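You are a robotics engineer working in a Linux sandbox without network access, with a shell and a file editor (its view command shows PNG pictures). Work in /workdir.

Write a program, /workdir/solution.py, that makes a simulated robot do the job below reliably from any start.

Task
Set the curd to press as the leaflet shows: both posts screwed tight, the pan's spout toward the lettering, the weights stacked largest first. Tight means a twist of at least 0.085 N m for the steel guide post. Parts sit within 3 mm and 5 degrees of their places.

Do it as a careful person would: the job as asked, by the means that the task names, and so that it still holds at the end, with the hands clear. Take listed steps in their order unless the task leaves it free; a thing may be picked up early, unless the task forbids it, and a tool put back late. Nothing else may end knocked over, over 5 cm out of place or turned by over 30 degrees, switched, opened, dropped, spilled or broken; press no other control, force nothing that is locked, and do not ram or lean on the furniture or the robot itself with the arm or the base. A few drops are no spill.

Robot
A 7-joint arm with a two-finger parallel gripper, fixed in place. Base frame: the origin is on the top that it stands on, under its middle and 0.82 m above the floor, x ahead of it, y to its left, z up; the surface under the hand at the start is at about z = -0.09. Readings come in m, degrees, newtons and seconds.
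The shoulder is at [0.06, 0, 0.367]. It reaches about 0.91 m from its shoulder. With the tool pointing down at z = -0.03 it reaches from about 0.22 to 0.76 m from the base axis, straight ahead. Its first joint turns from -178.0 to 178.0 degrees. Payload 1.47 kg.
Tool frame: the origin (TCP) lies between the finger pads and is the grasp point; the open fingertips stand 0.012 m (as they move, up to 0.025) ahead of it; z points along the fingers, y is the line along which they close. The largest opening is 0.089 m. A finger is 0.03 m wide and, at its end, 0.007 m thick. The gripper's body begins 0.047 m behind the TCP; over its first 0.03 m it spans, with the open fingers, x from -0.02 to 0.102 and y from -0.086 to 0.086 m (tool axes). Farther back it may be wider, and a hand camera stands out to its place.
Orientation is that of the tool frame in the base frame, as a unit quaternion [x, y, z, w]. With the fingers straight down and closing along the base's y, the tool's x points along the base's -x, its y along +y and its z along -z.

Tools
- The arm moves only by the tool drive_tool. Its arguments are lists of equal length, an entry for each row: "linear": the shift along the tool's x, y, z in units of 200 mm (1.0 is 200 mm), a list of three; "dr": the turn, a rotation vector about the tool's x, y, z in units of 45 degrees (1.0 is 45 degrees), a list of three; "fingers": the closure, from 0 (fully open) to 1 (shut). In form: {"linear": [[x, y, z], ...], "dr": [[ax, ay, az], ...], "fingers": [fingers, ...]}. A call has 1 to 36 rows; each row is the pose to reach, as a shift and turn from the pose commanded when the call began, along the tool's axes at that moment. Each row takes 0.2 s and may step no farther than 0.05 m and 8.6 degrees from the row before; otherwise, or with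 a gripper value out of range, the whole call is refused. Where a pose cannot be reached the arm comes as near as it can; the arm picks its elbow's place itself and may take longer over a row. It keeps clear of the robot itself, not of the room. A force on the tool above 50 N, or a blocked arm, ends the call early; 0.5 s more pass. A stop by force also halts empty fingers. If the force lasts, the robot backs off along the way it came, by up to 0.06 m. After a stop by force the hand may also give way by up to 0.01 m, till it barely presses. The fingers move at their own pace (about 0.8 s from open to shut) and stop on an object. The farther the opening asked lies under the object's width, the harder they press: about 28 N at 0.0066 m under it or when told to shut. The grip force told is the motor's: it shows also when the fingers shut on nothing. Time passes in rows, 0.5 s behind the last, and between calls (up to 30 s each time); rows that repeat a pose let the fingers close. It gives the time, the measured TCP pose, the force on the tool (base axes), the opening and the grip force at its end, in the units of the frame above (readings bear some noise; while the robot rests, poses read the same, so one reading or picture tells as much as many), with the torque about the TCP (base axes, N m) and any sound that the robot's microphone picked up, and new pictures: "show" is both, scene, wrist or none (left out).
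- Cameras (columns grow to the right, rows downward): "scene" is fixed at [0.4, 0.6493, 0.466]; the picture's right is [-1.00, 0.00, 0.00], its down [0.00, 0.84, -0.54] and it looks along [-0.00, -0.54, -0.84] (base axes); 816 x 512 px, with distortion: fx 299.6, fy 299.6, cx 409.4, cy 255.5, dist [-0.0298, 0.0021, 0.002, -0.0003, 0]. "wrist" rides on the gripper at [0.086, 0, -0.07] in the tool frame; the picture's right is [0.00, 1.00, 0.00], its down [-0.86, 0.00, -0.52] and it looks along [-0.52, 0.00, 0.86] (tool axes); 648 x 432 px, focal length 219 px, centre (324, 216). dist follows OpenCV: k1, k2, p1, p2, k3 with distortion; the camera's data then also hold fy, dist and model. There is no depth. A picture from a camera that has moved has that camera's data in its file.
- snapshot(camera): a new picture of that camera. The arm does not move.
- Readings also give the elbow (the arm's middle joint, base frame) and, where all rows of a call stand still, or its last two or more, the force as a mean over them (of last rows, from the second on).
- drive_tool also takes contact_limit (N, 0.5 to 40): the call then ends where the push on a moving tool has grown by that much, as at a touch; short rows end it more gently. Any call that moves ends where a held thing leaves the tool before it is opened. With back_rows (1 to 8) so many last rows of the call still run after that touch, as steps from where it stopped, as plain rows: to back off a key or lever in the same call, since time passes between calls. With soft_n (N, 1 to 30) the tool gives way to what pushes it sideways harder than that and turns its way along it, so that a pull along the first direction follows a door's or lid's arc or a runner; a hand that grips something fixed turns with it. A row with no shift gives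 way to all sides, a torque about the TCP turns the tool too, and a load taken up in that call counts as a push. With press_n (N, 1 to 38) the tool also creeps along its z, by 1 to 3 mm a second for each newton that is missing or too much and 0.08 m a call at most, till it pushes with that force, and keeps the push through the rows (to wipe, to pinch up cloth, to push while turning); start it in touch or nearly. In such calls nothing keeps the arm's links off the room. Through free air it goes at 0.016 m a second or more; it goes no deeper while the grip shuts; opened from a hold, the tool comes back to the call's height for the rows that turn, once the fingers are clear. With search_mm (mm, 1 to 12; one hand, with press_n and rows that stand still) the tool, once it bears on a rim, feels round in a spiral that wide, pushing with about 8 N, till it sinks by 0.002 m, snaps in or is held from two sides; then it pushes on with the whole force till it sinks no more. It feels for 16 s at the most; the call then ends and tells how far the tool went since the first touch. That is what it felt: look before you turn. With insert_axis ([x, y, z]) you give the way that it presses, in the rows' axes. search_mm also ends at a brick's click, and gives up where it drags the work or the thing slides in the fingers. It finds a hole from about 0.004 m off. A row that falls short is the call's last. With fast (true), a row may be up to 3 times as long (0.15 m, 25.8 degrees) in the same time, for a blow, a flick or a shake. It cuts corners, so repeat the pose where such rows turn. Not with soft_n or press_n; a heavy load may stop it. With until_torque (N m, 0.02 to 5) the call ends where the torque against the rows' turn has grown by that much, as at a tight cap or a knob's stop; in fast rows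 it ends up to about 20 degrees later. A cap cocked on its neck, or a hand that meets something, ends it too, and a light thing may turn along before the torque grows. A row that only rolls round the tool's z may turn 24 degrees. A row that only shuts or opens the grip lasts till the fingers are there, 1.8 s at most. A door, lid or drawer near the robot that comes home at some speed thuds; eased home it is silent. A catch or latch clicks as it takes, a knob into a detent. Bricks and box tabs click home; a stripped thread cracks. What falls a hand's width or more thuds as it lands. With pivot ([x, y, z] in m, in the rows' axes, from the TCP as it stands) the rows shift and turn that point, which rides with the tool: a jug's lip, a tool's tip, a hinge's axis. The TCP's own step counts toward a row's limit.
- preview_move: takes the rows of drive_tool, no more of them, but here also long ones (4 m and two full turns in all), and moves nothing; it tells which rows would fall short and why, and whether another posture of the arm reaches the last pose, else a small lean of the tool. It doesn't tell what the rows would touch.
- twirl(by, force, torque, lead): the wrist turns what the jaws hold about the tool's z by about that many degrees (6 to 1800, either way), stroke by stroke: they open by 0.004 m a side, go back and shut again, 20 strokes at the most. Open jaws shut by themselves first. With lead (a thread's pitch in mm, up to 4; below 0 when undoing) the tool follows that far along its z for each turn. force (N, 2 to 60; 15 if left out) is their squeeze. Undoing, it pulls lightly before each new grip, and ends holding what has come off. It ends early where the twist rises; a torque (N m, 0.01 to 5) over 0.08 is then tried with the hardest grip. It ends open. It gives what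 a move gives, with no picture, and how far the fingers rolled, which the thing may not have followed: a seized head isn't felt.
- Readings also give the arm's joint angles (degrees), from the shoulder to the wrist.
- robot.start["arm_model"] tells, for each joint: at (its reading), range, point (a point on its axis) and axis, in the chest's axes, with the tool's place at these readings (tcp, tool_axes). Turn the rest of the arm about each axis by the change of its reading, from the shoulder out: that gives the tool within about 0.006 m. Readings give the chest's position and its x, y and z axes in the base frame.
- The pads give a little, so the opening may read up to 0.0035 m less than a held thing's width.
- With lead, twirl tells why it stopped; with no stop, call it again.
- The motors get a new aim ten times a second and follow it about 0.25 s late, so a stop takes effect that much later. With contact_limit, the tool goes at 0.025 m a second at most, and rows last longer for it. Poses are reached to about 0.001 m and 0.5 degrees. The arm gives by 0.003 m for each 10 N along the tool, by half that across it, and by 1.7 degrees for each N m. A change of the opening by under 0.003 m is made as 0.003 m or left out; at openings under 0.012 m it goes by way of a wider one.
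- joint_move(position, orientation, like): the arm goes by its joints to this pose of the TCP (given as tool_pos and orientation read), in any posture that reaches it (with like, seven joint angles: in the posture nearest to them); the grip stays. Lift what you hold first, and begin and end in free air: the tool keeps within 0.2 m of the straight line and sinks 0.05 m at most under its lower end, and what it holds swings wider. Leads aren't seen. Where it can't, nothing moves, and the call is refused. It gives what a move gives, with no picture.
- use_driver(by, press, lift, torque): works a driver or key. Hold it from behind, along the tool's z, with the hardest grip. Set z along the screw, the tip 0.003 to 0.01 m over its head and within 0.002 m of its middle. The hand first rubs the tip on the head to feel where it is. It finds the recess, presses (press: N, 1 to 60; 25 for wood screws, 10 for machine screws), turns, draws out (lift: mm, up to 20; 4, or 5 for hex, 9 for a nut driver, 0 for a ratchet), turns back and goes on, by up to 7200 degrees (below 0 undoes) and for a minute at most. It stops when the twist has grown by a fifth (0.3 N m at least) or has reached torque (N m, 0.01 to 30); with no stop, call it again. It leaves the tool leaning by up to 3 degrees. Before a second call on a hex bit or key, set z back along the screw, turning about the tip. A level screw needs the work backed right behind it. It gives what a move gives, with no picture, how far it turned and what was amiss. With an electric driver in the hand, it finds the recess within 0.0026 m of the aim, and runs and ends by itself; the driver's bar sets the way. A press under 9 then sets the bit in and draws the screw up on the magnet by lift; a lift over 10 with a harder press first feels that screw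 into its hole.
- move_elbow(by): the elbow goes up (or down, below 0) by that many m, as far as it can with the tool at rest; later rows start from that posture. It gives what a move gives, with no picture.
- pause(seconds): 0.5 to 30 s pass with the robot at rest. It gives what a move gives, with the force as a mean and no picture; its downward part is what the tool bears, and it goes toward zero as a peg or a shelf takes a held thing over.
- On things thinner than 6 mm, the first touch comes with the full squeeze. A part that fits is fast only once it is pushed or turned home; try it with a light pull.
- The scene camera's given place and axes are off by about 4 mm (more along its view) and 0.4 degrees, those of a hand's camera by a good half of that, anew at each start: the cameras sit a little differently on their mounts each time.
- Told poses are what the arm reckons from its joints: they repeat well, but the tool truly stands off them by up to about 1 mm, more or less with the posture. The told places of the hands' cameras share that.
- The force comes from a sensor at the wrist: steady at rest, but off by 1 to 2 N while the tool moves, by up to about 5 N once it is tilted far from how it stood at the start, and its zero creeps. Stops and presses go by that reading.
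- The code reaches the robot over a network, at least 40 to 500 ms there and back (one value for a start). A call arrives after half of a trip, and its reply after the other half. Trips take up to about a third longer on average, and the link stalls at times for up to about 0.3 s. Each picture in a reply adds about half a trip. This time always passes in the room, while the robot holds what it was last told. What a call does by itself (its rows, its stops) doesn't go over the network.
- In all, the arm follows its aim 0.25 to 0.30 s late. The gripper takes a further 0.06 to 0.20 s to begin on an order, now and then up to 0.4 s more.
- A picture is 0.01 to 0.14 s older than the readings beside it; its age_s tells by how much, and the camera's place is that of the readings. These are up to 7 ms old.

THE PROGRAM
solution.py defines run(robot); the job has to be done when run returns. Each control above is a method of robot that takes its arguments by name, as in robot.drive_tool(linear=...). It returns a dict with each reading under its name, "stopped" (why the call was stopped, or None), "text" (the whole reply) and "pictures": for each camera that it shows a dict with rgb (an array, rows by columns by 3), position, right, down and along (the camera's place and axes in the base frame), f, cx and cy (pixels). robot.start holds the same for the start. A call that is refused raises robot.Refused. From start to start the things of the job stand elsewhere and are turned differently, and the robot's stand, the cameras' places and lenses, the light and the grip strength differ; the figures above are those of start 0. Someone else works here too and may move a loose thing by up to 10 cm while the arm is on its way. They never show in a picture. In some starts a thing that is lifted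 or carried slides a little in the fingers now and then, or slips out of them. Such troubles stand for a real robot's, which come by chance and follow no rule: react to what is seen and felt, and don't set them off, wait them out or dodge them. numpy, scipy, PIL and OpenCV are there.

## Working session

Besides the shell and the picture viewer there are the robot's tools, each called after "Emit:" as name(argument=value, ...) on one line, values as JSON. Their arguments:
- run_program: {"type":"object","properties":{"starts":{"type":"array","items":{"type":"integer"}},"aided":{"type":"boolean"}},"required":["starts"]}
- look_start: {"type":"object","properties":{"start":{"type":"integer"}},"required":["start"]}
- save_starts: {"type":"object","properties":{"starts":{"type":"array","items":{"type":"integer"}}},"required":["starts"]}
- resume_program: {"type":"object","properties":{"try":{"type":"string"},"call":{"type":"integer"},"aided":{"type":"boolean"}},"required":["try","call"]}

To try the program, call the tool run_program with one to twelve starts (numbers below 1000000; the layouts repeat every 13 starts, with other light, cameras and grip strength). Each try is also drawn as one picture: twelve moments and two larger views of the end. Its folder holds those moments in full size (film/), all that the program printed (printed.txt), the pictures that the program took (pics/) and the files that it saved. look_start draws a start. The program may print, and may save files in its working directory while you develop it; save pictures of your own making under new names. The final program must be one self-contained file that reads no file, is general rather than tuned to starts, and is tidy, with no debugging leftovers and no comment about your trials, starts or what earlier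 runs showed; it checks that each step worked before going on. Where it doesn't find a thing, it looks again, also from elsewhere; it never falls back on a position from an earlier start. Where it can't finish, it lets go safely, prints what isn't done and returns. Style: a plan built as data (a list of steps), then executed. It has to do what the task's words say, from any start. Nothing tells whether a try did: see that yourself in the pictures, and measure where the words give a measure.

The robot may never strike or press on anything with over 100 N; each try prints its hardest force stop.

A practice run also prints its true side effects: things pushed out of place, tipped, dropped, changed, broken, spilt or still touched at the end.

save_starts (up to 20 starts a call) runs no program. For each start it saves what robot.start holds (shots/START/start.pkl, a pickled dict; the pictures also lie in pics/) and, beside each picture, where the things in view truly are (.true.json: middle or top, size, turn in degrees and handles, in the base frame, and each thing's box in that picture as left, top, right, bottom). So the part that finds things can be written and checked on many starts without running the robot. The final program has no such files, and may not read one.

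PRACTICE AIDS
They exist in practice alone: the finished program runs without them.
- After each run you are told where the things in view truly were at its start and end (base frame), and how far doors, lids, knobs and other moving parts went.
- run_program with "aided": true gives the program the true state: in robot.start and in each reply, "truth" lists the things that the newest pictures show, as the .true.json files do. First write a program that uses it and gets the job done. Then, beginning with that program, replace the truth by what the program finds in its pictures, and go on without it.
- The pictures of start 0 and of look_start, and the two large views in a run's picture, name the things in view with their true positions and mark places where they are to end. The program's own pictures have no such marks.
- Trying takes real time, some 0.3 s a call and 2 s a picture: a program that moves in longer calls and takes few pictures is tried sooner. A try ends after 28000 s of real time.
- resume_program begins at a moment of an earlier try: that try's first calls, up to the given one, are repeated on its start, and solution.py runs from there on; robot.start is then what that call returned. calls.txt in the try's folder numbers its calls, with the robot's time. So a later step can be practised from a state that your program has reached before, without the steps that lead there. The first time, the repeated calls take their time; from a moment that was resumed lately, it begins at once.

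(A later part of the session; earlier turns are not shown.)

Emit:
run_program(starts=[154,155,156,159,162,164], aided=true)

```text
start 154: the program ran to its end; ended at 1425 s after 606 calls; force stops 0; side effects: none; picture: runs/030_start154/film.png
truly, at the start (base frame, m): cheese press base middle [0.459, 0.246, -0.07], turned 157.0 degrees; blue whey pan middle [0.764, 0.33, -0.079], turned -141.0 degrees; wrapped curd middle [0.202, 0.476, -0.07], turned -136.0 degrees; perforated cheese hoop middle [0.61, 0.509, -0.055], turned -85.0 degrees; wooden follower middle [0.554, 0.431, -0.062], turned 64.0 degrees; pressing bar middle [0.641, 0.02, -0.04], turned 141.0 degrees; large iron weight middle [0.281, 0.33, -0.076], turned -130.0 degrees; medium iron weight middle [0.462, 0.581, -0.079], turned -37.0 degrees; small iron weight middle [0.768, 0.06, -0.079], turned -37.0 degrees; steel guide post middle [0.327, 0.523, -0.002], turned 165.0 degrees; steel guide post middle [0.269, 0.539, -0.002], turned 165.0 degrees; drilled post rest middle [0.298, 0.531, -0.072], turned 165.0 degrees; leaflet middle [0.295, 0.097, 0.043], turned 137.0 degrees; curd stand middle [0.416, 0.465, -0.087], turned 135.0 degrees
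truly, at the end (base frame, m): cheese press base middle [0.459, 0.246, -0.07], turned 157.0 degrees; blue whey pan middle [0.465, 0.258, -0.058], turned 157.0 degrees; perforated cheese hoop middle [0.459, 0.246, -0.03], turned 138.0 degrees; wooden follower middle [0.46, 0.246, 0.008], turned 41.0 degrees; pressing bar middle [0.46, 0.247, 0.086], turned 157.0 degrees; large iron weight middle [0.46, 0.247, 0.066], turned 172.0 degrees; medium iron weight middle [0.459, 0.246, 0.091], turned -115.0 degrees; small iron weight middle [0.46, 0.246, 0.114], turned 42.0 degrees; steel guide post middle [0.537, 0.213, 0.017], turned 172.0 degrees; steel guide post middle [0.381, 0.28, 0.017], turned 132.0 degrees; leaflet middle [0.295, 0.097, 0.043], turned 137.0 degrees; curd stand middle [0.416, 0.465, -0.087], turned 135.0 degrees; drilled post rest middle [0.298, 0.531, -0.072], turned 165.0 degrees

start 155: the program ran to its end; ended at 1325 s after 517 calls; force stops 0; side effects: none; picture: runs/030_start155/film.png
truly, at the start (base frame, m): cheese press base middle [0.476, -0.026, 0.02], turned 145.0 degrees; blue whey pan middle [0.211, 0.028, 0.011], turned 144.0 degrees; wrapped curd middle [0.389, -0.343, 0.026], turned -173.0 degrees; perforated cheese hoop middle [0.238, -0.208, 0.035], turned -169.0 degrees; wooden follower middle [0.43, -0.17, 0.028], turned -71.0 degrees; pressing bar middle [0.345, 0.207, 0.05], turned -121.0 degrees; large iron weight middle [0.506, -0.402, 0.014], turned 36.0 degrees; medium iron weight middle [0.575, -0.166, 0.011], turned -118.0 degrees; small iron weight middle [0.262, 0.285, 0.011], turned 8.0 degrees; steel guide post middle [0.677, -0.205, 0.088], turned -27.0 degrees; steel guide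 post middle [0.731, -0.232, 0.088], turned -27.0 degrees; curd stand middle [0.413, -0.309, 0.003], turned -56.0 degrees
truly, at the end (base frame, m): cheese press base middle [0.476, -0.026, 0.02], turned 145.0 degrees; blue whey pan middle [0.483, -0.015, 0.032], turned 145.0 degrees; perforated cheese hoop middle [0.475, -0.026, 0.06], turned 87.0 degrees; wooden follower middle [0.476, -0.027, 0.098], turned -31.0 degrees; pressing bar middle [0.476, -0.026, 0.176], turned -35.0 degrees; large iron weight middle [0.477, -0.026, 0.156], turned -141.0 degrees; medium iron weight middle [0.475, -0.026, 0.181], turned -63.0 degrees; small iron weight middle [0.475, -0.026, 0.204], turned 3.0 degrees; steel guide post middle [0.406, 0.023, 0.107], turned 2.0 degrees; steel guide post middle [0.545, -0.075, 0.107], turned 1.0 degrees; leaflet middle [0.641, 0.102, 0.133], turned -45.0 degrees; drilled post rest middle [0.704, -0.219, 0.018], turned -27.0 degrees; curd stand middle [0.413, -0.309, 0.003], turned -56.0 degrees

start 156: the program ran to its end; ended at 1915 s after 820 calls; force stops 0; side effects: none; picture: runs/030_start156/film.png
truly, at the start (base frame, m): cheese press base middle [0.492, 0.345, -0.07], turned 141.0 degrees; blue whey pan middle [0.73, 0.282, -0.079], turned 132.0 degrees; wrapped curd middle [0.333, 0.538, -0.07], turned -81.0 degrees; perforated cheese hoop middle [0.701, 0.425, -0.055], turned 120.0 degrees; wooden follower middle [0.555, 0.5, -0.062], turned -96.0 degrees; pressing bar middle [0.625, 0.116, -0.04], turned 136.0 degrees; large iron weight middle [0.296, 0.433, -0.076], turned -76.0 degrees; medium iron weight middle [0.338, 0.683, -0.079], turned 136.0 degrees; small iron weight middle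 [0.707, 0.136, -0.079], turned -29.0 degrees; steel guide post middle [0.188, 0.462, -0.002], turned 119.0 degrees; steel guide post middle [0.159, 0.514, -0.002], turned 119.0 degrees; leaflet middle [0.338, 0.162, 0.043], turned 133.0 degrees; curd stand middle [0.416, 0.536, -0.087], turned 135.0 degrees; drilled post rest middle [0.174, 0.488, -0.072], turned 119.0 degrees
truly, at the end (base frame, m): cheese press base middle [0.492, 0.343, -0.07], turned 140.0 degrees; blue whey pan middle [0.501, 0.353, -0.058], turned 140.0 degrees; perforated cheese hoop middle [0.451, 0.339, -0.02], turned -55.0 degrees; wooden follower middle [0.409, 0.334, -0.009], turned -78.0 degrees; pressing bar middle [0.347, 0.52, -0.04], turned 148.0 degrees; large iron weight middle [0.353, 0.232, -0.076], turned -50.0 degrees; medium iron weight middle [0.338, 0.683, -0.079], turned 136.0 degrees; small iron weight middle [0.707, 0.136, -0.079], turned -29.0 degrees; steel guide post middle [0.558, 0.289, 0.017], turned 66.0 degrees; steel guide post middle [0.427, 0.398, 0.017], turned 85.0 degrees; leaflet middle [0.294, 0.109, 0.043], turned 142.0 degrees; curd stand middle [0.44, 0.553, -0.087], turned 114.0 degrees
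Not done: place large weight, place medium weight, place small weight

start 159: the program ran to its end; ended at 1679 s after 702 calls; force stops 0; side effects: none; picture: runs/030_start159/film.png
truly, at the start (base frame, m): cheese press base middle [0.553, -0.208, -0.07], turned 97.0 degrees; blue whey pan middle [0.701, -0.472, -0.079], turned 51.0 degrees; wrapped curd middle [0.465, 0.08, -0.07], turned 89.0 degrees; perforated cheese hoop middle [0.709, -0.267, -0.055], turned -22.0 degrees; wooden follower middle [0.741, -0.144, -0.062], turned 88.0 degrees; pressing bar middle [0.474, -0.474, -0.04], turned -98.0 degrees; large iron weight middle [0.545, -0.007, -0.076], turned -65.0 degrees; medium iron weight middle [0.816, 0.004, -0.079], turned 38.0 degrees; small iron weight middle [0.575, -0.474, -0.079], turned -106.0 degrees; steel guide post middle [0.546, 0.09, -0.002], turned 62.0 degrees; steel guide post middle [0.574, 0.143, -0.002], turned 62.0 degrees; leaflet middle [0.318, -0.197, 0.043], turned 92.0 degrees; curd stand middle [0.673, -0.015, -0.087], turned 90.0 degrees; drilled post rest middle [0.56, 0.116, -0.072], turned 62.0 degrees
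truly, at the end (base frame, m): cheese press base middle [0.553, -0.208, -0.07], turned 97.0 degrees; blue whey pan middle [0.566, -0.206, -0.058], turned 97.0 degrees; perforated cheese hoop middle [0.554, -0.208, -0.03], turned 72.0 degrees; wooden follower middle [0.554, -0.208, 0.008], turned 66.0 degrees; pressing bar middle [0.554, -0.208, 0.086], turned -83.0 degrees; large iron weight middle [0.553, -0.207, 0.066], turned 144.0 degrees; medium iron weight middle [0.553, -0.208, 0.091], turned -67.0 degrees; small iron weight middle [0.554, -0.208, 0.114], turned -1.0 degrees; steel guide post middle [0.564, -0.292, 0.017], turned 10.0 degrees; steel guide post middle [0.542, -0.123, 0.017], turned 42.0 degrees; leaflet middle [0.318, -0.197, 0.043], turned 92.0 degrees; curd stand middle [0.673, -0.015, -0.087], turned 90.0 degrees; drilled post rest middle [0.56, 0.116, -0.072], turned 62.0 degrees

start 162: the program ran to its end; ended at 993 s after 377 calls; force stops 0; side effects: none; picture: runs/030_start162/film.png
truly, at the start (base frame, m): cheese press base middle [0.499, -0.022, 0.02], turned 136.0 degrees; blue whey pan middle [0.337, -0.196, 0.011], turned 55.0 degrees; wrapped curd middle [0.599, -0.375, 0.02], turned 96.0 degrees; perforated cheese hoop middle [0.225, -0.024, 0.035], turned 145.0 degrees; wooden follower middle [0.435, -0.35, 0.028], turned -77.0 degrees; pressing bar middle [0.301, 0.173, 0.05], turned -50.0 degrees; large iron weight middle [0.64, -0.13, 0.014], turned -54.0 degrees; medium iron weight middle [0.379, -0.072, 0.011], turned 34.0 degrees; small iron weight middle [0.242, 0.1, 0.011], turned -91.0 degrees; steel guide post middle [0.754, -0.149, 0.088], turned -77.0 degrees; steel guide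 post middle [0.768, -0.208, 0.088], turned -77.0 degrees; curd stand middle [0.504, -0.253, 0.003], turned -45.0 degrees
truly, at the end (base frame, m): cheese press base middle [0.499, -0.022, 0.02], turned 136.0 degrees; blue whey pan middle [0.508, -0.013, 0.032], turned 136.0 degrees; perforated cheese hoop middle [0.498, -0.023, 0.06], turned -154.0 degrees; wooden follower middle [0.498, -0.022, 0.098], turned -31.0 degrees; pressing bar middle [0.499, -0.021, 0.176], turned -44.0 degrees; large iron weight middle [0.499, -0.022, 0.156], turned -89.0 degrees; medium iron weight middle [0.355, -0.205, 0.011], turned -177.0 degrees; small iron weight middle [0.242, 0.1, 0.011], turned -91.0 degrees; steel guide post middle [0.438, 0.037, 0.107], turned -53.0 degrees; steel guide post middle [0.56, -0.081, 0.107], turned -56.0 degrees; curd stand middle [0.504, -0.253, 0.003], turned -45.0 degrees; drilled post rest middle [0.761, -0.179, 0.018], turned -76.0 degrees; leaflet middle [0.621, 0.128, 0.133], turned -45.0 degrees
Not done: place medium weight, place small weight

start 164: the program ran to its end; ended at 1024 s after 456 calls; force stops 0; side effects: none; picture: runs/030_start164/film.png
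truly, at the start (base frame, m): cheese press base middle [0.564, -0.07, -0.07], turned 85.0 degrees; blue whey pan middle [0.576, -0.351, -0.079], turned -14.0 degrees; wrapped curd middle [0.628, 0.254, -0.07], turned -125.0 degrees; perforated cheese hoop middle [0.803, -0.09, -0.055], turned 113.0 degrees; wooden follower middle [0.751, 0.003, -0.062], turned -134.0 degrees; pressing bar middle [0.444, -0.315, -0.04], turned -75.0 degrees; large iron weight middle [0.313, 0.256, -0.076], turned 79.0 degrees; medium iron weight middle [0.457, 0.116, -0.079], turned 111.0 degrees; small iron weight middle [0.755, -0.369, -0.079], turned -57.0 degrees; steel guide post middle [0.497, 0.201, -0.002], turned 93.0 degrees; steel guide post middle [0.493, 0.261, -0.002], turned 93.0 degrees; leaflet middle [0.279, -0.016, 0.043], turned 91.0 degrees; purple cell plug middle [0.613, -0.53, -0.078], turned 90.0 degrees; hive roof middle [0.46, -0.61, -0.055], turned 90.0 degrees; leaflet middle [0.25, -0.6, 0.043], turned 90.0 degrees; cork bung middle [0.673, -0.53, -0.078], turned 90.0 degrees
truly, at the end (base frame, m): cheese press base middle [0.564, -0.07, -0.07], turned 85.0 degrees; blue whey pan middle [0.577, -0.072, -0.058], turned 85.0 degrees; perforated cheese hoop middle [0.564, -0.071, -0.03], turned -117.0 degrees; wooden follower middle [0.564, -0.07, 0.008], turned 176.0 degrees; pressing bar middle [0.564, -0.071, 0.086], turned -95.0 degrees; large iron weight middle [0.564, -0.071, 0.066], turned 131.0 degrees; medium iron weight middle [0.564, -0.071, 0.091], turned -63.0 degrees; small iron weight middle [0.563, -0.071, 0.114], turned 131.0 degrees; steel guide post middle [0.556, -0.155, 0.017], turned 20.0 degrees; steel guide post middle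 [0.572, 0.014, 0.017], turned 44.0 degrees; leaflet middle [0.279, -0.016, 0.043], turned 91.0 degrees; curd stand middle [0.623, 0.135, -0.087], turned 90.0 degrees; drilled post rest middle [0.495, 0.231, -0.072], turned 94.0 degrees
```

```bash
cd /workdir; ev(){ grep -E "INJECT|TROUBLE|^place|^tighten|seek:|inspect: .*False|choose_grasp|MISSING|NOT SEEN|lower: False|seated: .* False" runs/$1/trace.txt | grep -v "leaflet MISSING" | sed 's/ \[[0-9.]*s\]$//; s/  */ /g' | awk "/$2/{f=1} f" | cut -c1-125 | uniq | head -$3; }; echo == 156; ev 030_start156 "INJECT laying large" 60; echo == 162; ev 030_start162 "INJECT laying medium" 16
```

```text
== 156
INJECT laying large weight at [310.4 444.3 -89.7]
INJECT took with Grip True
 seek: large weight 4 views 0.68 at [317.4 431.1 -60.9] leeway 0 err [-0.6 0.3 0.1] lean 90.0/90
 choose_grasp: large weight r 0.517 tilt 90 at [-13. -13.5 13.9] yaw -31
INJECT took with EndGrip True
 seek: large weight 4 views 0.68 at [284.7 565. -61. ] leeway 0 err [-0.5 -0.2 -0. ] lean 90.0/90
 choose_grasp: large weight r 0.608 tilt 45 at [ 0. 11.8 35.8] yaw 87
INJECT took with Grip True
 TROUBLE in drive_tool put_down/carry: it slipped out of the fingers
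place large weight: it slipped out of the fingers
 seek: large weight 4 views 0.65 at [257.4 604.7 -60.8] leeway 0 err [-0.6 0.4 0.2] lean 90.0/90
 choose_grasp: large weight r 0.636 tilt 54 at [ 0. 13.5 33.8] yaw -98
INJECT took with Grip True
 choose_grasp: large weight r 0.610 tilt 0 at [ 0. 0. 40.7] yaw 5
INJECT took with Grip True
 lower: False above 93.1
place large weight: a move ended early
 TROUBLE in joint_move insert/carry: it slipped out of the fingers
place large weight: it slipped out of the fingers
 seek: large weight 4 views 0.61 at [345.8 521. -71.9] leeway 6 err [-1.1 0.6 2.1] lean 1.6/180
 choose_grasp: large weight r 0.594 tilt 0 at [ 0. -0. 40.7] yaw -41
INJECT took with Grip True
 lower: False above 93.1
 lower: False above 93.5
 lower: False above 94.1
 lower: False above 92.9
 lower: False above 93.5
 lower: False above 93.6
 choose_grasp: large weight r 0.570 tilt 0 at [ 0. 0. 40.7] yaw -5
 search: large weight MISSING
place large weight: it is not where it was
 seek: large weight 4 views 0.68 at [297.5 509.6 -81.1] leeway 6 err [-0.3 -0.6 -2.1] lean 20.9/157
 choose_grasp: large weight r 0.560 tilt 16 at [ 2.3 4. 40.1] yaw -2
INJECT took with Grip True
 lower: False above 92.2
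 lower: False above 92.6
 lower: False above 93.7
 lower: False above 93.4
 lower: False above 93.2
 lower: False above 93.7
 choose_grasp: large weight r 0.560 tilt 0 at [ 0. 0. 40.7] yaw -5
 search: large weight MISSING
place large weight: it is not where it was
 seek: large weight 4 views 0.68 at [299.3 506.6 -81.9] leeway 6 err [ 0.2 -0.9 -1.7] lean 19.5/158
 choose_grasp: large weight r 0.561 tilt 0 at [-0. -0. 40.7] yaw 2
INJECT took with Grip True
 lower: False above 92.3
 lower: False above 93.2
 TROUBLE in drive_tool insert/lower: it slipped out of the fingers
place large weight: it slipped out of the fingers
== 162
INJECT laying medium weight at [ 392.2 -110.5 1. ]
INJECT took with Grip True
 seek: medium weight 4 views 0.52 at [385.6 -96.2 25.8] leeway 0 err [-1.4 -0.8 0.7] lean 90.0/90
 choose_grasp: medium weight r 0.340 tilt 90 at [ 0. -18.9 11.5] yaw -104
INJECT took with EndGrip True
 seek: medium weight 4 views 0.52 at [ 360.4 -207. 24.8] leeway 0 err [-0.5 0.8 -0.2] lean 90.0/90
 choose_grasp: medium weight r 0.365 tilt 45 at [ 0. 14.6 29.6] yaw -89
INJECT took with Grip True
place medium weight: there is no clear way
 TROUBLE in joint_move put_down/carry: joint_move was refused: it found no way there; nothing moved
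place medium weight: joint_move was refused: it found no way there; nothing moved
 TROUBLE in joint_move put_down/carry: joint_move was refused: it found no way there; nothing moved
place medium weight: joint_move was refused: it found no way there; nothing moved
place medium weight: there is no clear way
 TROUBLE in joint_move put_down/carry: joint_move was refused: it found no way there; nothing moved
place medium weight: joint_move was refused: it found no way there; nothing moved
```

View /workdir/runs/030_start156/film.png

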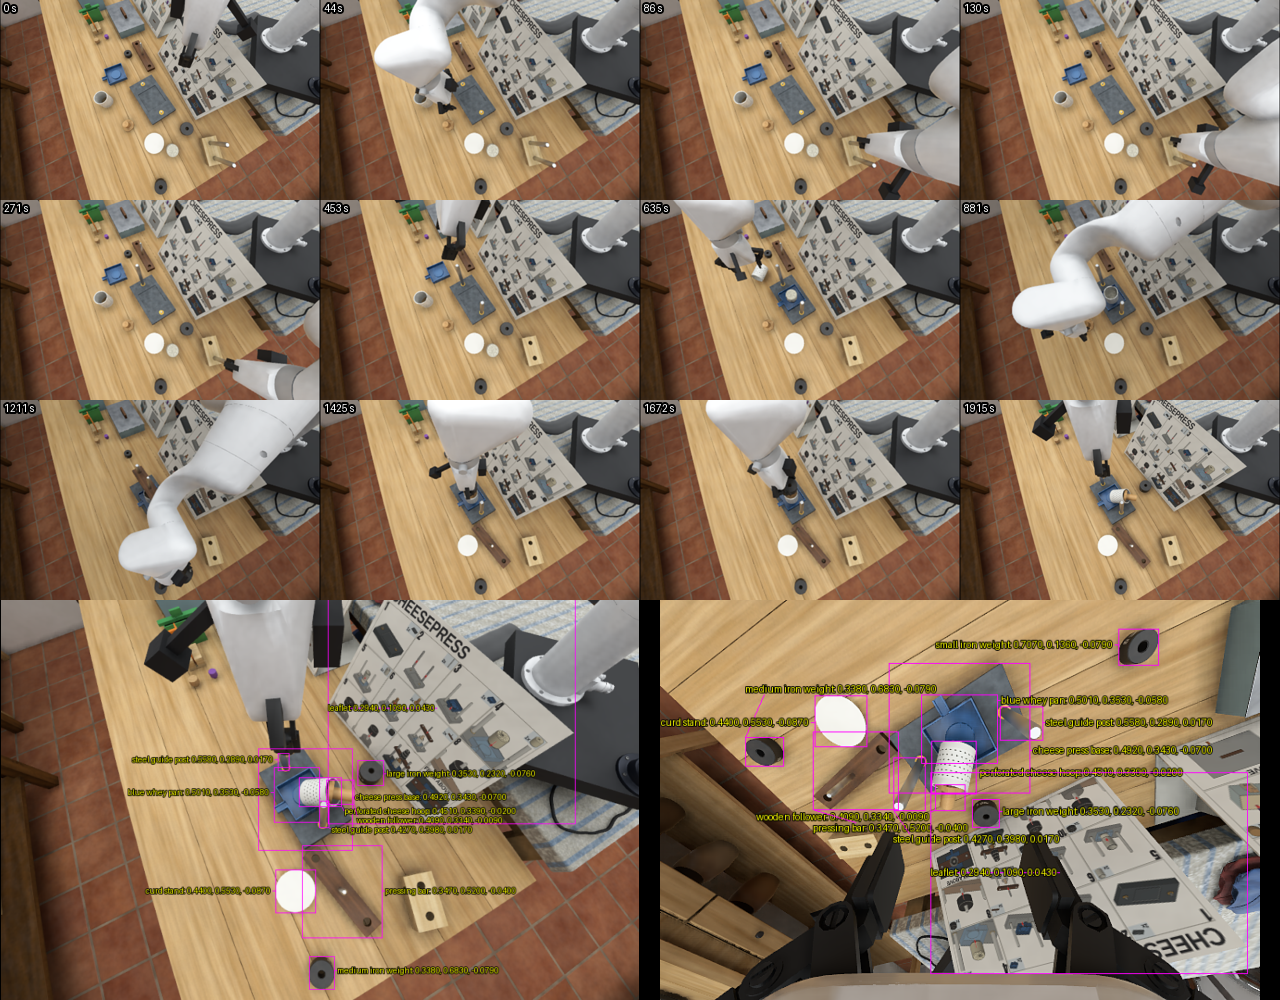

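```bash
cd /workdir && n=$(grep -n "lower: False above 93.1" runs/030_start156/trace.txt | head -1 | cut -d: -f1); sed -n "$((n-34)),$((n+16))p" runs/030_start156/trace.txt | grep -v "^   view" | sed 's/  */ /g; s/ miss \[[^]]*\]//; s/ \[[0-9.]*s\]$//' | cut -c1-165
```

```text
 1242.9 joint take/reach_for p [255.2 568.2 25.6] F [0.5, -0.4, -0.1] w 78.9 g 0.0 
 1244.4 joint take/reach_for p [272.5 572. 41. ] F [1.0, -0.6, -0.1] w 78.9 g 0.1 
 search: large weight 0.76 err [-0.4 0.7 0.3] lean 0.0/180
 1248.2 drive take/reach_for p [272.4 573.1 -9.2] F [0.9, -0.6, -0.6] w 78.9 g 0.0 
 search: large weight 0.65 err [-0.2 0.9 0.3] lean 0.0/180
 1251.6 drive take/reach_for p [272.7 573.3 -48.8] F [0.4, 0.0, 0.0] w 78.9 g 0.1 
 1253.4 drive place/take p [272.9 573.3 -48.6] F [-0.2, -0.1, 0.1] w 56.1 g 23.9 
 1256.0 drive place/take p [272.6 572.6 -4.4] F [0.4, -0.6, -5.3] w 56.1 g 23.5 
 in_fingers: large weight 0.69 hold [-0.3 -0.1 40.9] [0.2 0. ] err [-0.6 0.4 0.7] lean 0.1/180
INJECT took with Grip True
 1261.6 drive insert/carry p [272.3 572.2 220.4] F [0.3, -0.5, -5.1] w 56.1 g 23.8 
 in_fingers: large weight 0.75 hold [-0.4 -0.1 41. ] [0.4 0. ] err [0.2 0.9 0.4] lean 0.4/180
 1263.5 joint insert/carry p [490.7 342.1 220.1] F [0.7, 0.2, -5.1] w 56.1 g 24.2 
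 in_fingers: large weight 0.75 hold [ 0. -0. 43.8] [ 0.6 -0. ] err [0.9 0.2 0.3] lean 0.5/179
 1265.1 drive insert/carry p [490.3 343. 207.5] F [0.7, -0.5, -4.8] w 56.1 g 23.5 
 in_fingers: large weight 0.75 hold [-0.1 -0. 44. ] [ 0.7 -0. ] err [0.4 0. 0.5] lean 0.8/179
 in_fingers: large weight 0.75 hold [-0.2 -0. 44.1] [ 0.8 -0.1] err [ 0.3 -0. 0.4] lean 0.8/179
 follow_press: 0.76 err [ 0.2 0. -0.1] lean 0.0/0 yaw -0.3
 1267.8 drive insert/align p [490.3 343.5 184.8] F [0.5, -0.4, -5.1] w 56.1 g 24.3 
 in_fingers: large weight 0.74 hold [-0.3 0. 44.2] [ 0.8 -0.1] err [0.5 0.5 0.6] lean 0.3/179
 follow_press: 0.76 err [0.2 0.4 0.1] lean 0.1/0 yaw -0.3
 1269.1 drive insert/align p [490.4 343.6 185.2] F [0.6, -0.3, -5.1] w 56.1 g 24.2 
 1271.4 drive insert/lower p [490.4 343.8 175.8] F [0.6, 0.0, -4.9] w 56.1 g 23.9 
 1275.4 drive insert/lower p [491.8 344.7 149.9] F [0.8, -0.4, 0.0] w 11.9 g 23.8 NOT OK short 
 1276.7 drive insert/lower p [492. 344.7 149. ] F [1.1, -0.3, -0.3] w 11.9 g 24.0 NOT OK stopped in row 3: the force on the tool changed by as much as was aske 
 1279.2 drive insert/lower p [491.5 344.8 189.4] F [0.4, -0.7, -7.1] w 11.9 g 23.7 
 lower: False above 93.1
 1280.5 joint insert/carry p [490.4 343.7 211.3] F [0.8, -0.1, -6.7] w 11.9 g 23.7 
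 in_fingers: large weight 0.21 hold [-2.6 0.2 72.4] [ 1.6 -0.2] err [-0.8 -1.1 26.8] lean 0.9/178 SLID
 in_fingers: large weight 0.19 hold [-3.3 0.1 73.4] [ 4.5 -0.1] err [-0.8 -1.1 25.8] lean 3.8/178 SLID
 1283.7 drive insert/carry p [490.4 343.7 211. ] F [1.0, -0.1, -6.4] w 11.9 g 23.9 
 in_fingers: large weight 0.21 hold [-3.6 0.1 73.6] [ 2.7 -0.1] err [-1.5 -1.6 25.3] lean 2.1/178 SLID
 in_fingers: large weight 0.19 hold [-2.7 0.2 71.1] [ 4.8 -0.7] err [-0.4 -0.8 27.8] lean 4.3/178 SLID
 1287.1 drive insert/carry p [490.4 343.7 210.9] F [0.9, -0.2, -6.6] w 11.9 g 24.0 
 in_fingers: large weight 0.20 hold [-3.7 -0.7 73.5] [ 5.8 -0.1] err [-1.4 -0.6 25.3] lean 5.2/178 SLID
 in_fingers: large weight 0.21 hold [-2.4 0.2 72.6] [ 1.5 -0.2] err [-0.7 -1.2 26.3] lean 0.9/178 SLID
 1290.5 drive insert/carry p [490.4 343.7 210.9] F [0.8, -0.3, -6.6] w 11.9 g 24.0 
```

```bash
cd /workdir && cat build.sh && wc -l src/* && cat src/60_hand.py
```

```text
#!/bin/bash
cd /workdir; cat src/[0-9][0-9]_*.py > solution.py
for f in "$@"; do cat dev/$f.py >> solution.py; done
python3 -m py_compile solution.py && rm -rf __pycache__
  170 src/10_geometry.py
  161 src/20_shapes.py
   94 src/30_arm.py
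  317 src/40_vision.py
  320 src/50_bench.py
  220 src/60_hand.py
  560 src/70_job.py
 1842 total


# ---------------------------------------------------------------- moving

RASH = 100  # the cost of a tool pose that reaches into the clutter


def plumb(a, b):
    """Whether one pose lies straight over the other, turned alike."""
    return np.hypot(*(a.p - b.p)[:2]) < 3 * MM and np.linalg.norm(turn_of(a.R.T @ b.R)) < 2 * DEG


class Hand:
    """Moves the tool clear of what the bench is known to hold, and takes pictures."""

    def __init__(self, robot, bench):
        self.robot, self.bench, self.arm = robot, bench, Arm(robot.start)
        self.reading = robot.start
        self.aim = self.pose
        self.asked = OPEN
        self.held, self.hold = None, None
        self.shunned, self.knocks = [], 0

    @property
    def pose(self):
        return Pose(np.array(self.reading["tool_pos"]), Rotation.from_quat(self.reading["orientation"]).as_matrix())

    @property
    def joints(self):
        return np.radians(self.reading["joint angles"])

    @property
    def width(self):
        return self.reading["width"]

    @property
    def stopped(self):
        return self.reading["stopped"] or ""

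    @property
    def empty(self):
        return self.width < 1 * MM or self.reading["grasp_force"] < 0.6

    def call(self, control, aim=None, **arguments):
        """Run a control of the robot. Tells whether the tool stands at aim afterwards."""
        try:
            self.reading = getattr(self.robot, control)(**arguments)
            if "left the tool" in self.stopped:
                self.reading = self.robot.pause(seconds=1)
        except self.robot.Refused as refusal:
            raise self.shun(aim or self.pose, f"{control} was refused: {refusal}") from None
        arrived = bool(aim) and not self.stopped and close(aim, self.pose, 4, 2)
        self.aim = aim if arrived else self.pose
        if self.held and self.empty:
            self.held.lost = (self.pose @ self.hold).p
            self.release()
            raise Trouble("it slipped out of the fingers")
        if re.search("passed its limit|blocked", self.stopped):
            self.knocks += 1
            self.shunned += [aim or self.pose] * 2
            raise Knock("the hand ran into something")
        return arrived

    def rows(self, poses, **options):
        steps = [self.aim.inverse() @ pose for pose in poses]
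        return self.call("drive_tool", poses[-1], linear=[(s.p / 0.2).tolist() for s in steps],
                         dr=[(turn_of(s.R) / (45 * DEG)).tolist() for s in steps],
                         fingers=[float(np.clip(1 - self.asked / OPEN, 0, 1))] * len(steps), show="none", **options)

    def slide(self, goal, step=15 * MM, **options):
        """A straight move. Tells whether it got there."""
        shift, twist = goal.p - self.aim.p, turn_of(goal.R @ self.aim.R.T)
        count = int(min(35, max(np.linalg.norm(shift) / step, np.linalg.norm(twist) / (4 * DEG))) + 1)
        shares = (np.arange(count) + 1) / count
        return self.rows([Pose(self.aim.p + k * shift, turn(k * twist) @ self.aim.R) for k in shares], **options)

    def rise(self, by, **options):
        return self.slide(self.aim.shifted(by * UP), **options)

    def jaws(self, width):
        self.asked = float(np.clip(width, 0, OPEN))
        self.rows([self.aim] * 3)

    def open(self, width):
        """Set the empty fingers to an opening, first rising till there is room for it."""
        points, solids = self.pose.place(self.skin(width)), self.bench.solids()
        cramped = (any(s.distance(points + by * UP).min() < 4 * MM for s in solids) for by in np.arange(12) * 0.02)
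        by = 0.02 * sum(takewhile(bool, cramped))
        if by and width > self.width:
            self.rise(by)
        self.jaws(width)

    def release(self):
        thing, self.held = self.held, None
        self.jaws(thing.grip.parting)

    def look(self):
        picture = self.robot.snapshot(camera="wrist")["pictures"]["wrist"]
        return View(picture, self.pose, self.width, self.bench.mount)

    def skin(self, width, load=()):
        """Points over the hand and its load, in the tool's frame."""
        return np.vstack([s.skin(8 * MM) for s in finger_solids(width) + HAND_BODY + list(load)])

    def gaps(self, q, skin, obstacles):
        """The distance of hand and arm from each obstacle, and from the robot's stand."""
        points = self.arm.forward(q)[0].place(skin)
        balls, radii = self.arm.links(q)
        middle = (points.min(0) + points.max(0)) / 2
        extent = np.linalg.norm(points - middle, axis=1).max()
        gaps = []
        for solid, first in [(s, 0) for s in obstacles] + [(s, -12) for s in STAND]:
            gap = (solid.distance(balls[first:]) - radii[first:]).min()
            near = solid.distance(middle) < extent + 0.03
            gaps.append(min(gap, solid.distance(points).min()) if near else gap)
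        return np.array(gaps)

    def cost(self, pose, skin, obstacles, least):
        """How cramped a tool pose is; infinite if it is out of reach, too near a known thing or has failed twice."""
        q = self.arm.posture(pose)
        failures = sum(close(pose, Pose(np.r_[bad.p[:2], pose.p[2]], bad.R), 30, 25) for bad in self.shunned)
        if q is None or failures > 1:
            return np.inf
        gaps = self.gaps(q, skin, obstacles)
        if gaps[1:].min() < least:
            return np.inf
        crowding = np.clip(1 - gaps / 0.025, 0, 2) ** 2
        strain = q ** 2 @ (0, 0, 3, 0, 1, 0, 0.1) + max(q[3] / DEG - 166, 0) / 2
        return 4 * crowding[2:].sum() + crowding[0] + RASH * (gaps[0] < -0.012) + strain + 10 * failures

    def shun(self, pose, why):
        """Note that a tool pose gave trouble, so that another is chosen the next time."""
        self.shunned.append(pose)
        return Trouble(why)

    def raised(self, pose, level):
        """A pose within reach over the given one, at this level; the pose itself if there is none."""
        bearing, distance = self.arm.polar(pose.p)
        for out, R in ((distance, pose.R), (np.clip(distance, 0.27, 0.66), pose.R),
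                       (np.clip(distance, 0.27, 0.66), pointing_down(pose.yaw))):
            via = Pose(self.arm.at_polar(bearing, out, level), R)
            if level > pose.p[2] + 2 * MM and self.arm.posture(via) is not None:
                return via
        return pose

    def route(self, goal, margin):
        """Poses to pass on the lowest way to goal that keeps the margin, or None."""
        start, end = (self.pose, self.joints), (goal, self.arm.posture(goal))
        if end[1] is None:
            return None
        skin = self.skin(self.width, self.held.shape.at(self.hold).solids if self.held else ())
        obstacles, marks = self.bench.obstacles(self.held), np.array([np.zeros(3), CAMERA])
        ends = [(pose.place(marks), self.gaps(q, skin, obstacles) - 3 * MM) for pose, q in (start, end)]

        def free(q):
            """Right over an end, the hand may come as near to things as it does there."""
            here = self.arm.forward(q)[0].place(marks)
            needed = [gaps + 0.3 * np.hypot(*(here - there).T[:2]).max() for there, gaps in ends]
            return np.all(self.gaps(q, skin, obstacles) > np.minimum(np.minimum(*needed), margin))

        def clear(first, second):
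            (a, qa), (b, qb) = first, second
            if plumb(a, b):
                places = np.linspace(a.p, b.p, 2 + int(abs(a.p[2] - b.p[2]) / 0.03))
                way = [self.arm.posture(Pose(p, b.R)) for p in places]
                return all(q is not None and free(q) for q in way[1:])
            way = np.linspace(qa, qb, 2 + int(np.abs((qb - qa) * (1, 1, 1, 1, 0.5, 0.5, 0.4)).max() / (2 * DEG)))
            tcp = np.array([self.arm.forward(q)[0].p for q in way])
            return tcp[:, 2].min() > min(a.p[2], b.p[2]) - 0.04 and all(map(free, way[1:])) \
                and np.linalg.norm(tcp - np.linspace(a.p, b.p, len(tcp)), axis=1).max() < 0.17

        if clear(start, end):
            return [goal]
        for level in np.arange(min(self.pose.p[2], goal.p[2]) + 0.025, self.bench.level + 0.52, 0.025):
            up, over = [[(top, self.arm.posture(top))] if top is not pose else []
                        for pose in (start[0], goal) for top in [self.raised(pose, level)]]
            halfway = self.raised(self.arm.forward((([start] + up)[-1][1] + (over + [end])[0][1]) / 2)[0], level)
            for between in ([], [(halfway, self.arm.posture(halfway))]):
                stops = [start] + up + between + over + [end]
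                if all(q is not None for _, q in stops) and all(map(clear, stops, stops[1:])):
                    return [pose for pose, _ in stops[1:]]
        return None

    def swing(self, goal, q):
        """Go to goal by the joints, in the posture nearest to q."""
        return self.call("joint_move", goal, position=goal.p.tolist(), like=np.degrees(q).tolist(),
                         orientation=Rotation.from_matrix(goal.R).as_quat().tolist())

    def unroll(self):
        """Bring an elbow that stands out to the side on top, in short swings about the place of the tool."""
        p, rolled = self.pose.p, self.joints
        on_top = self.arm.posture(Pose(p, pointing_down(self.arm.polar(p)[0])))
        for q in np.linspace(rolled, on_top, 1 + int(abs(rolled[2]) / (25 * DEG)))[1:] if on_top is not None else ():
            self.swing(Pose(p, pointing_down(self.arm.forward(q)[0].yaw)), q)

    def stops(self, goal):
        for margin in (0.035, 0.02, 0.008):
            stops = self.route(goal, margin)
            if stops:
                return stops
        raise self.shun(goal, "there is no clear way")

    def go(self, stop):
        """One leg of a route, resumed if it falls short. Short legs and those straight down stop at a touch."""
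        for _ in range(3):
            if plumb(self.aim, stop) and stop.p[2] > self.aim.p[2]:
                arrived = self.slide(stop)
            elif plumb(self.aim, stop) or close(self.aim, stop, 40, 15):
                arrived = self.slide(stop, step=5 * MM, contact_limit=6)
            else:
                arrived = self.swing(stop, self.arm.posture(stop))
            if arrived:
                return
            if self.stopped or np.linalg.norm(self.reading["force"]) > 6:
                break
        raise self.shun(stop, "a move ended early")

    def travel(self, goal):
        for stop in self.stops(goal):
            self.go(stop)
```

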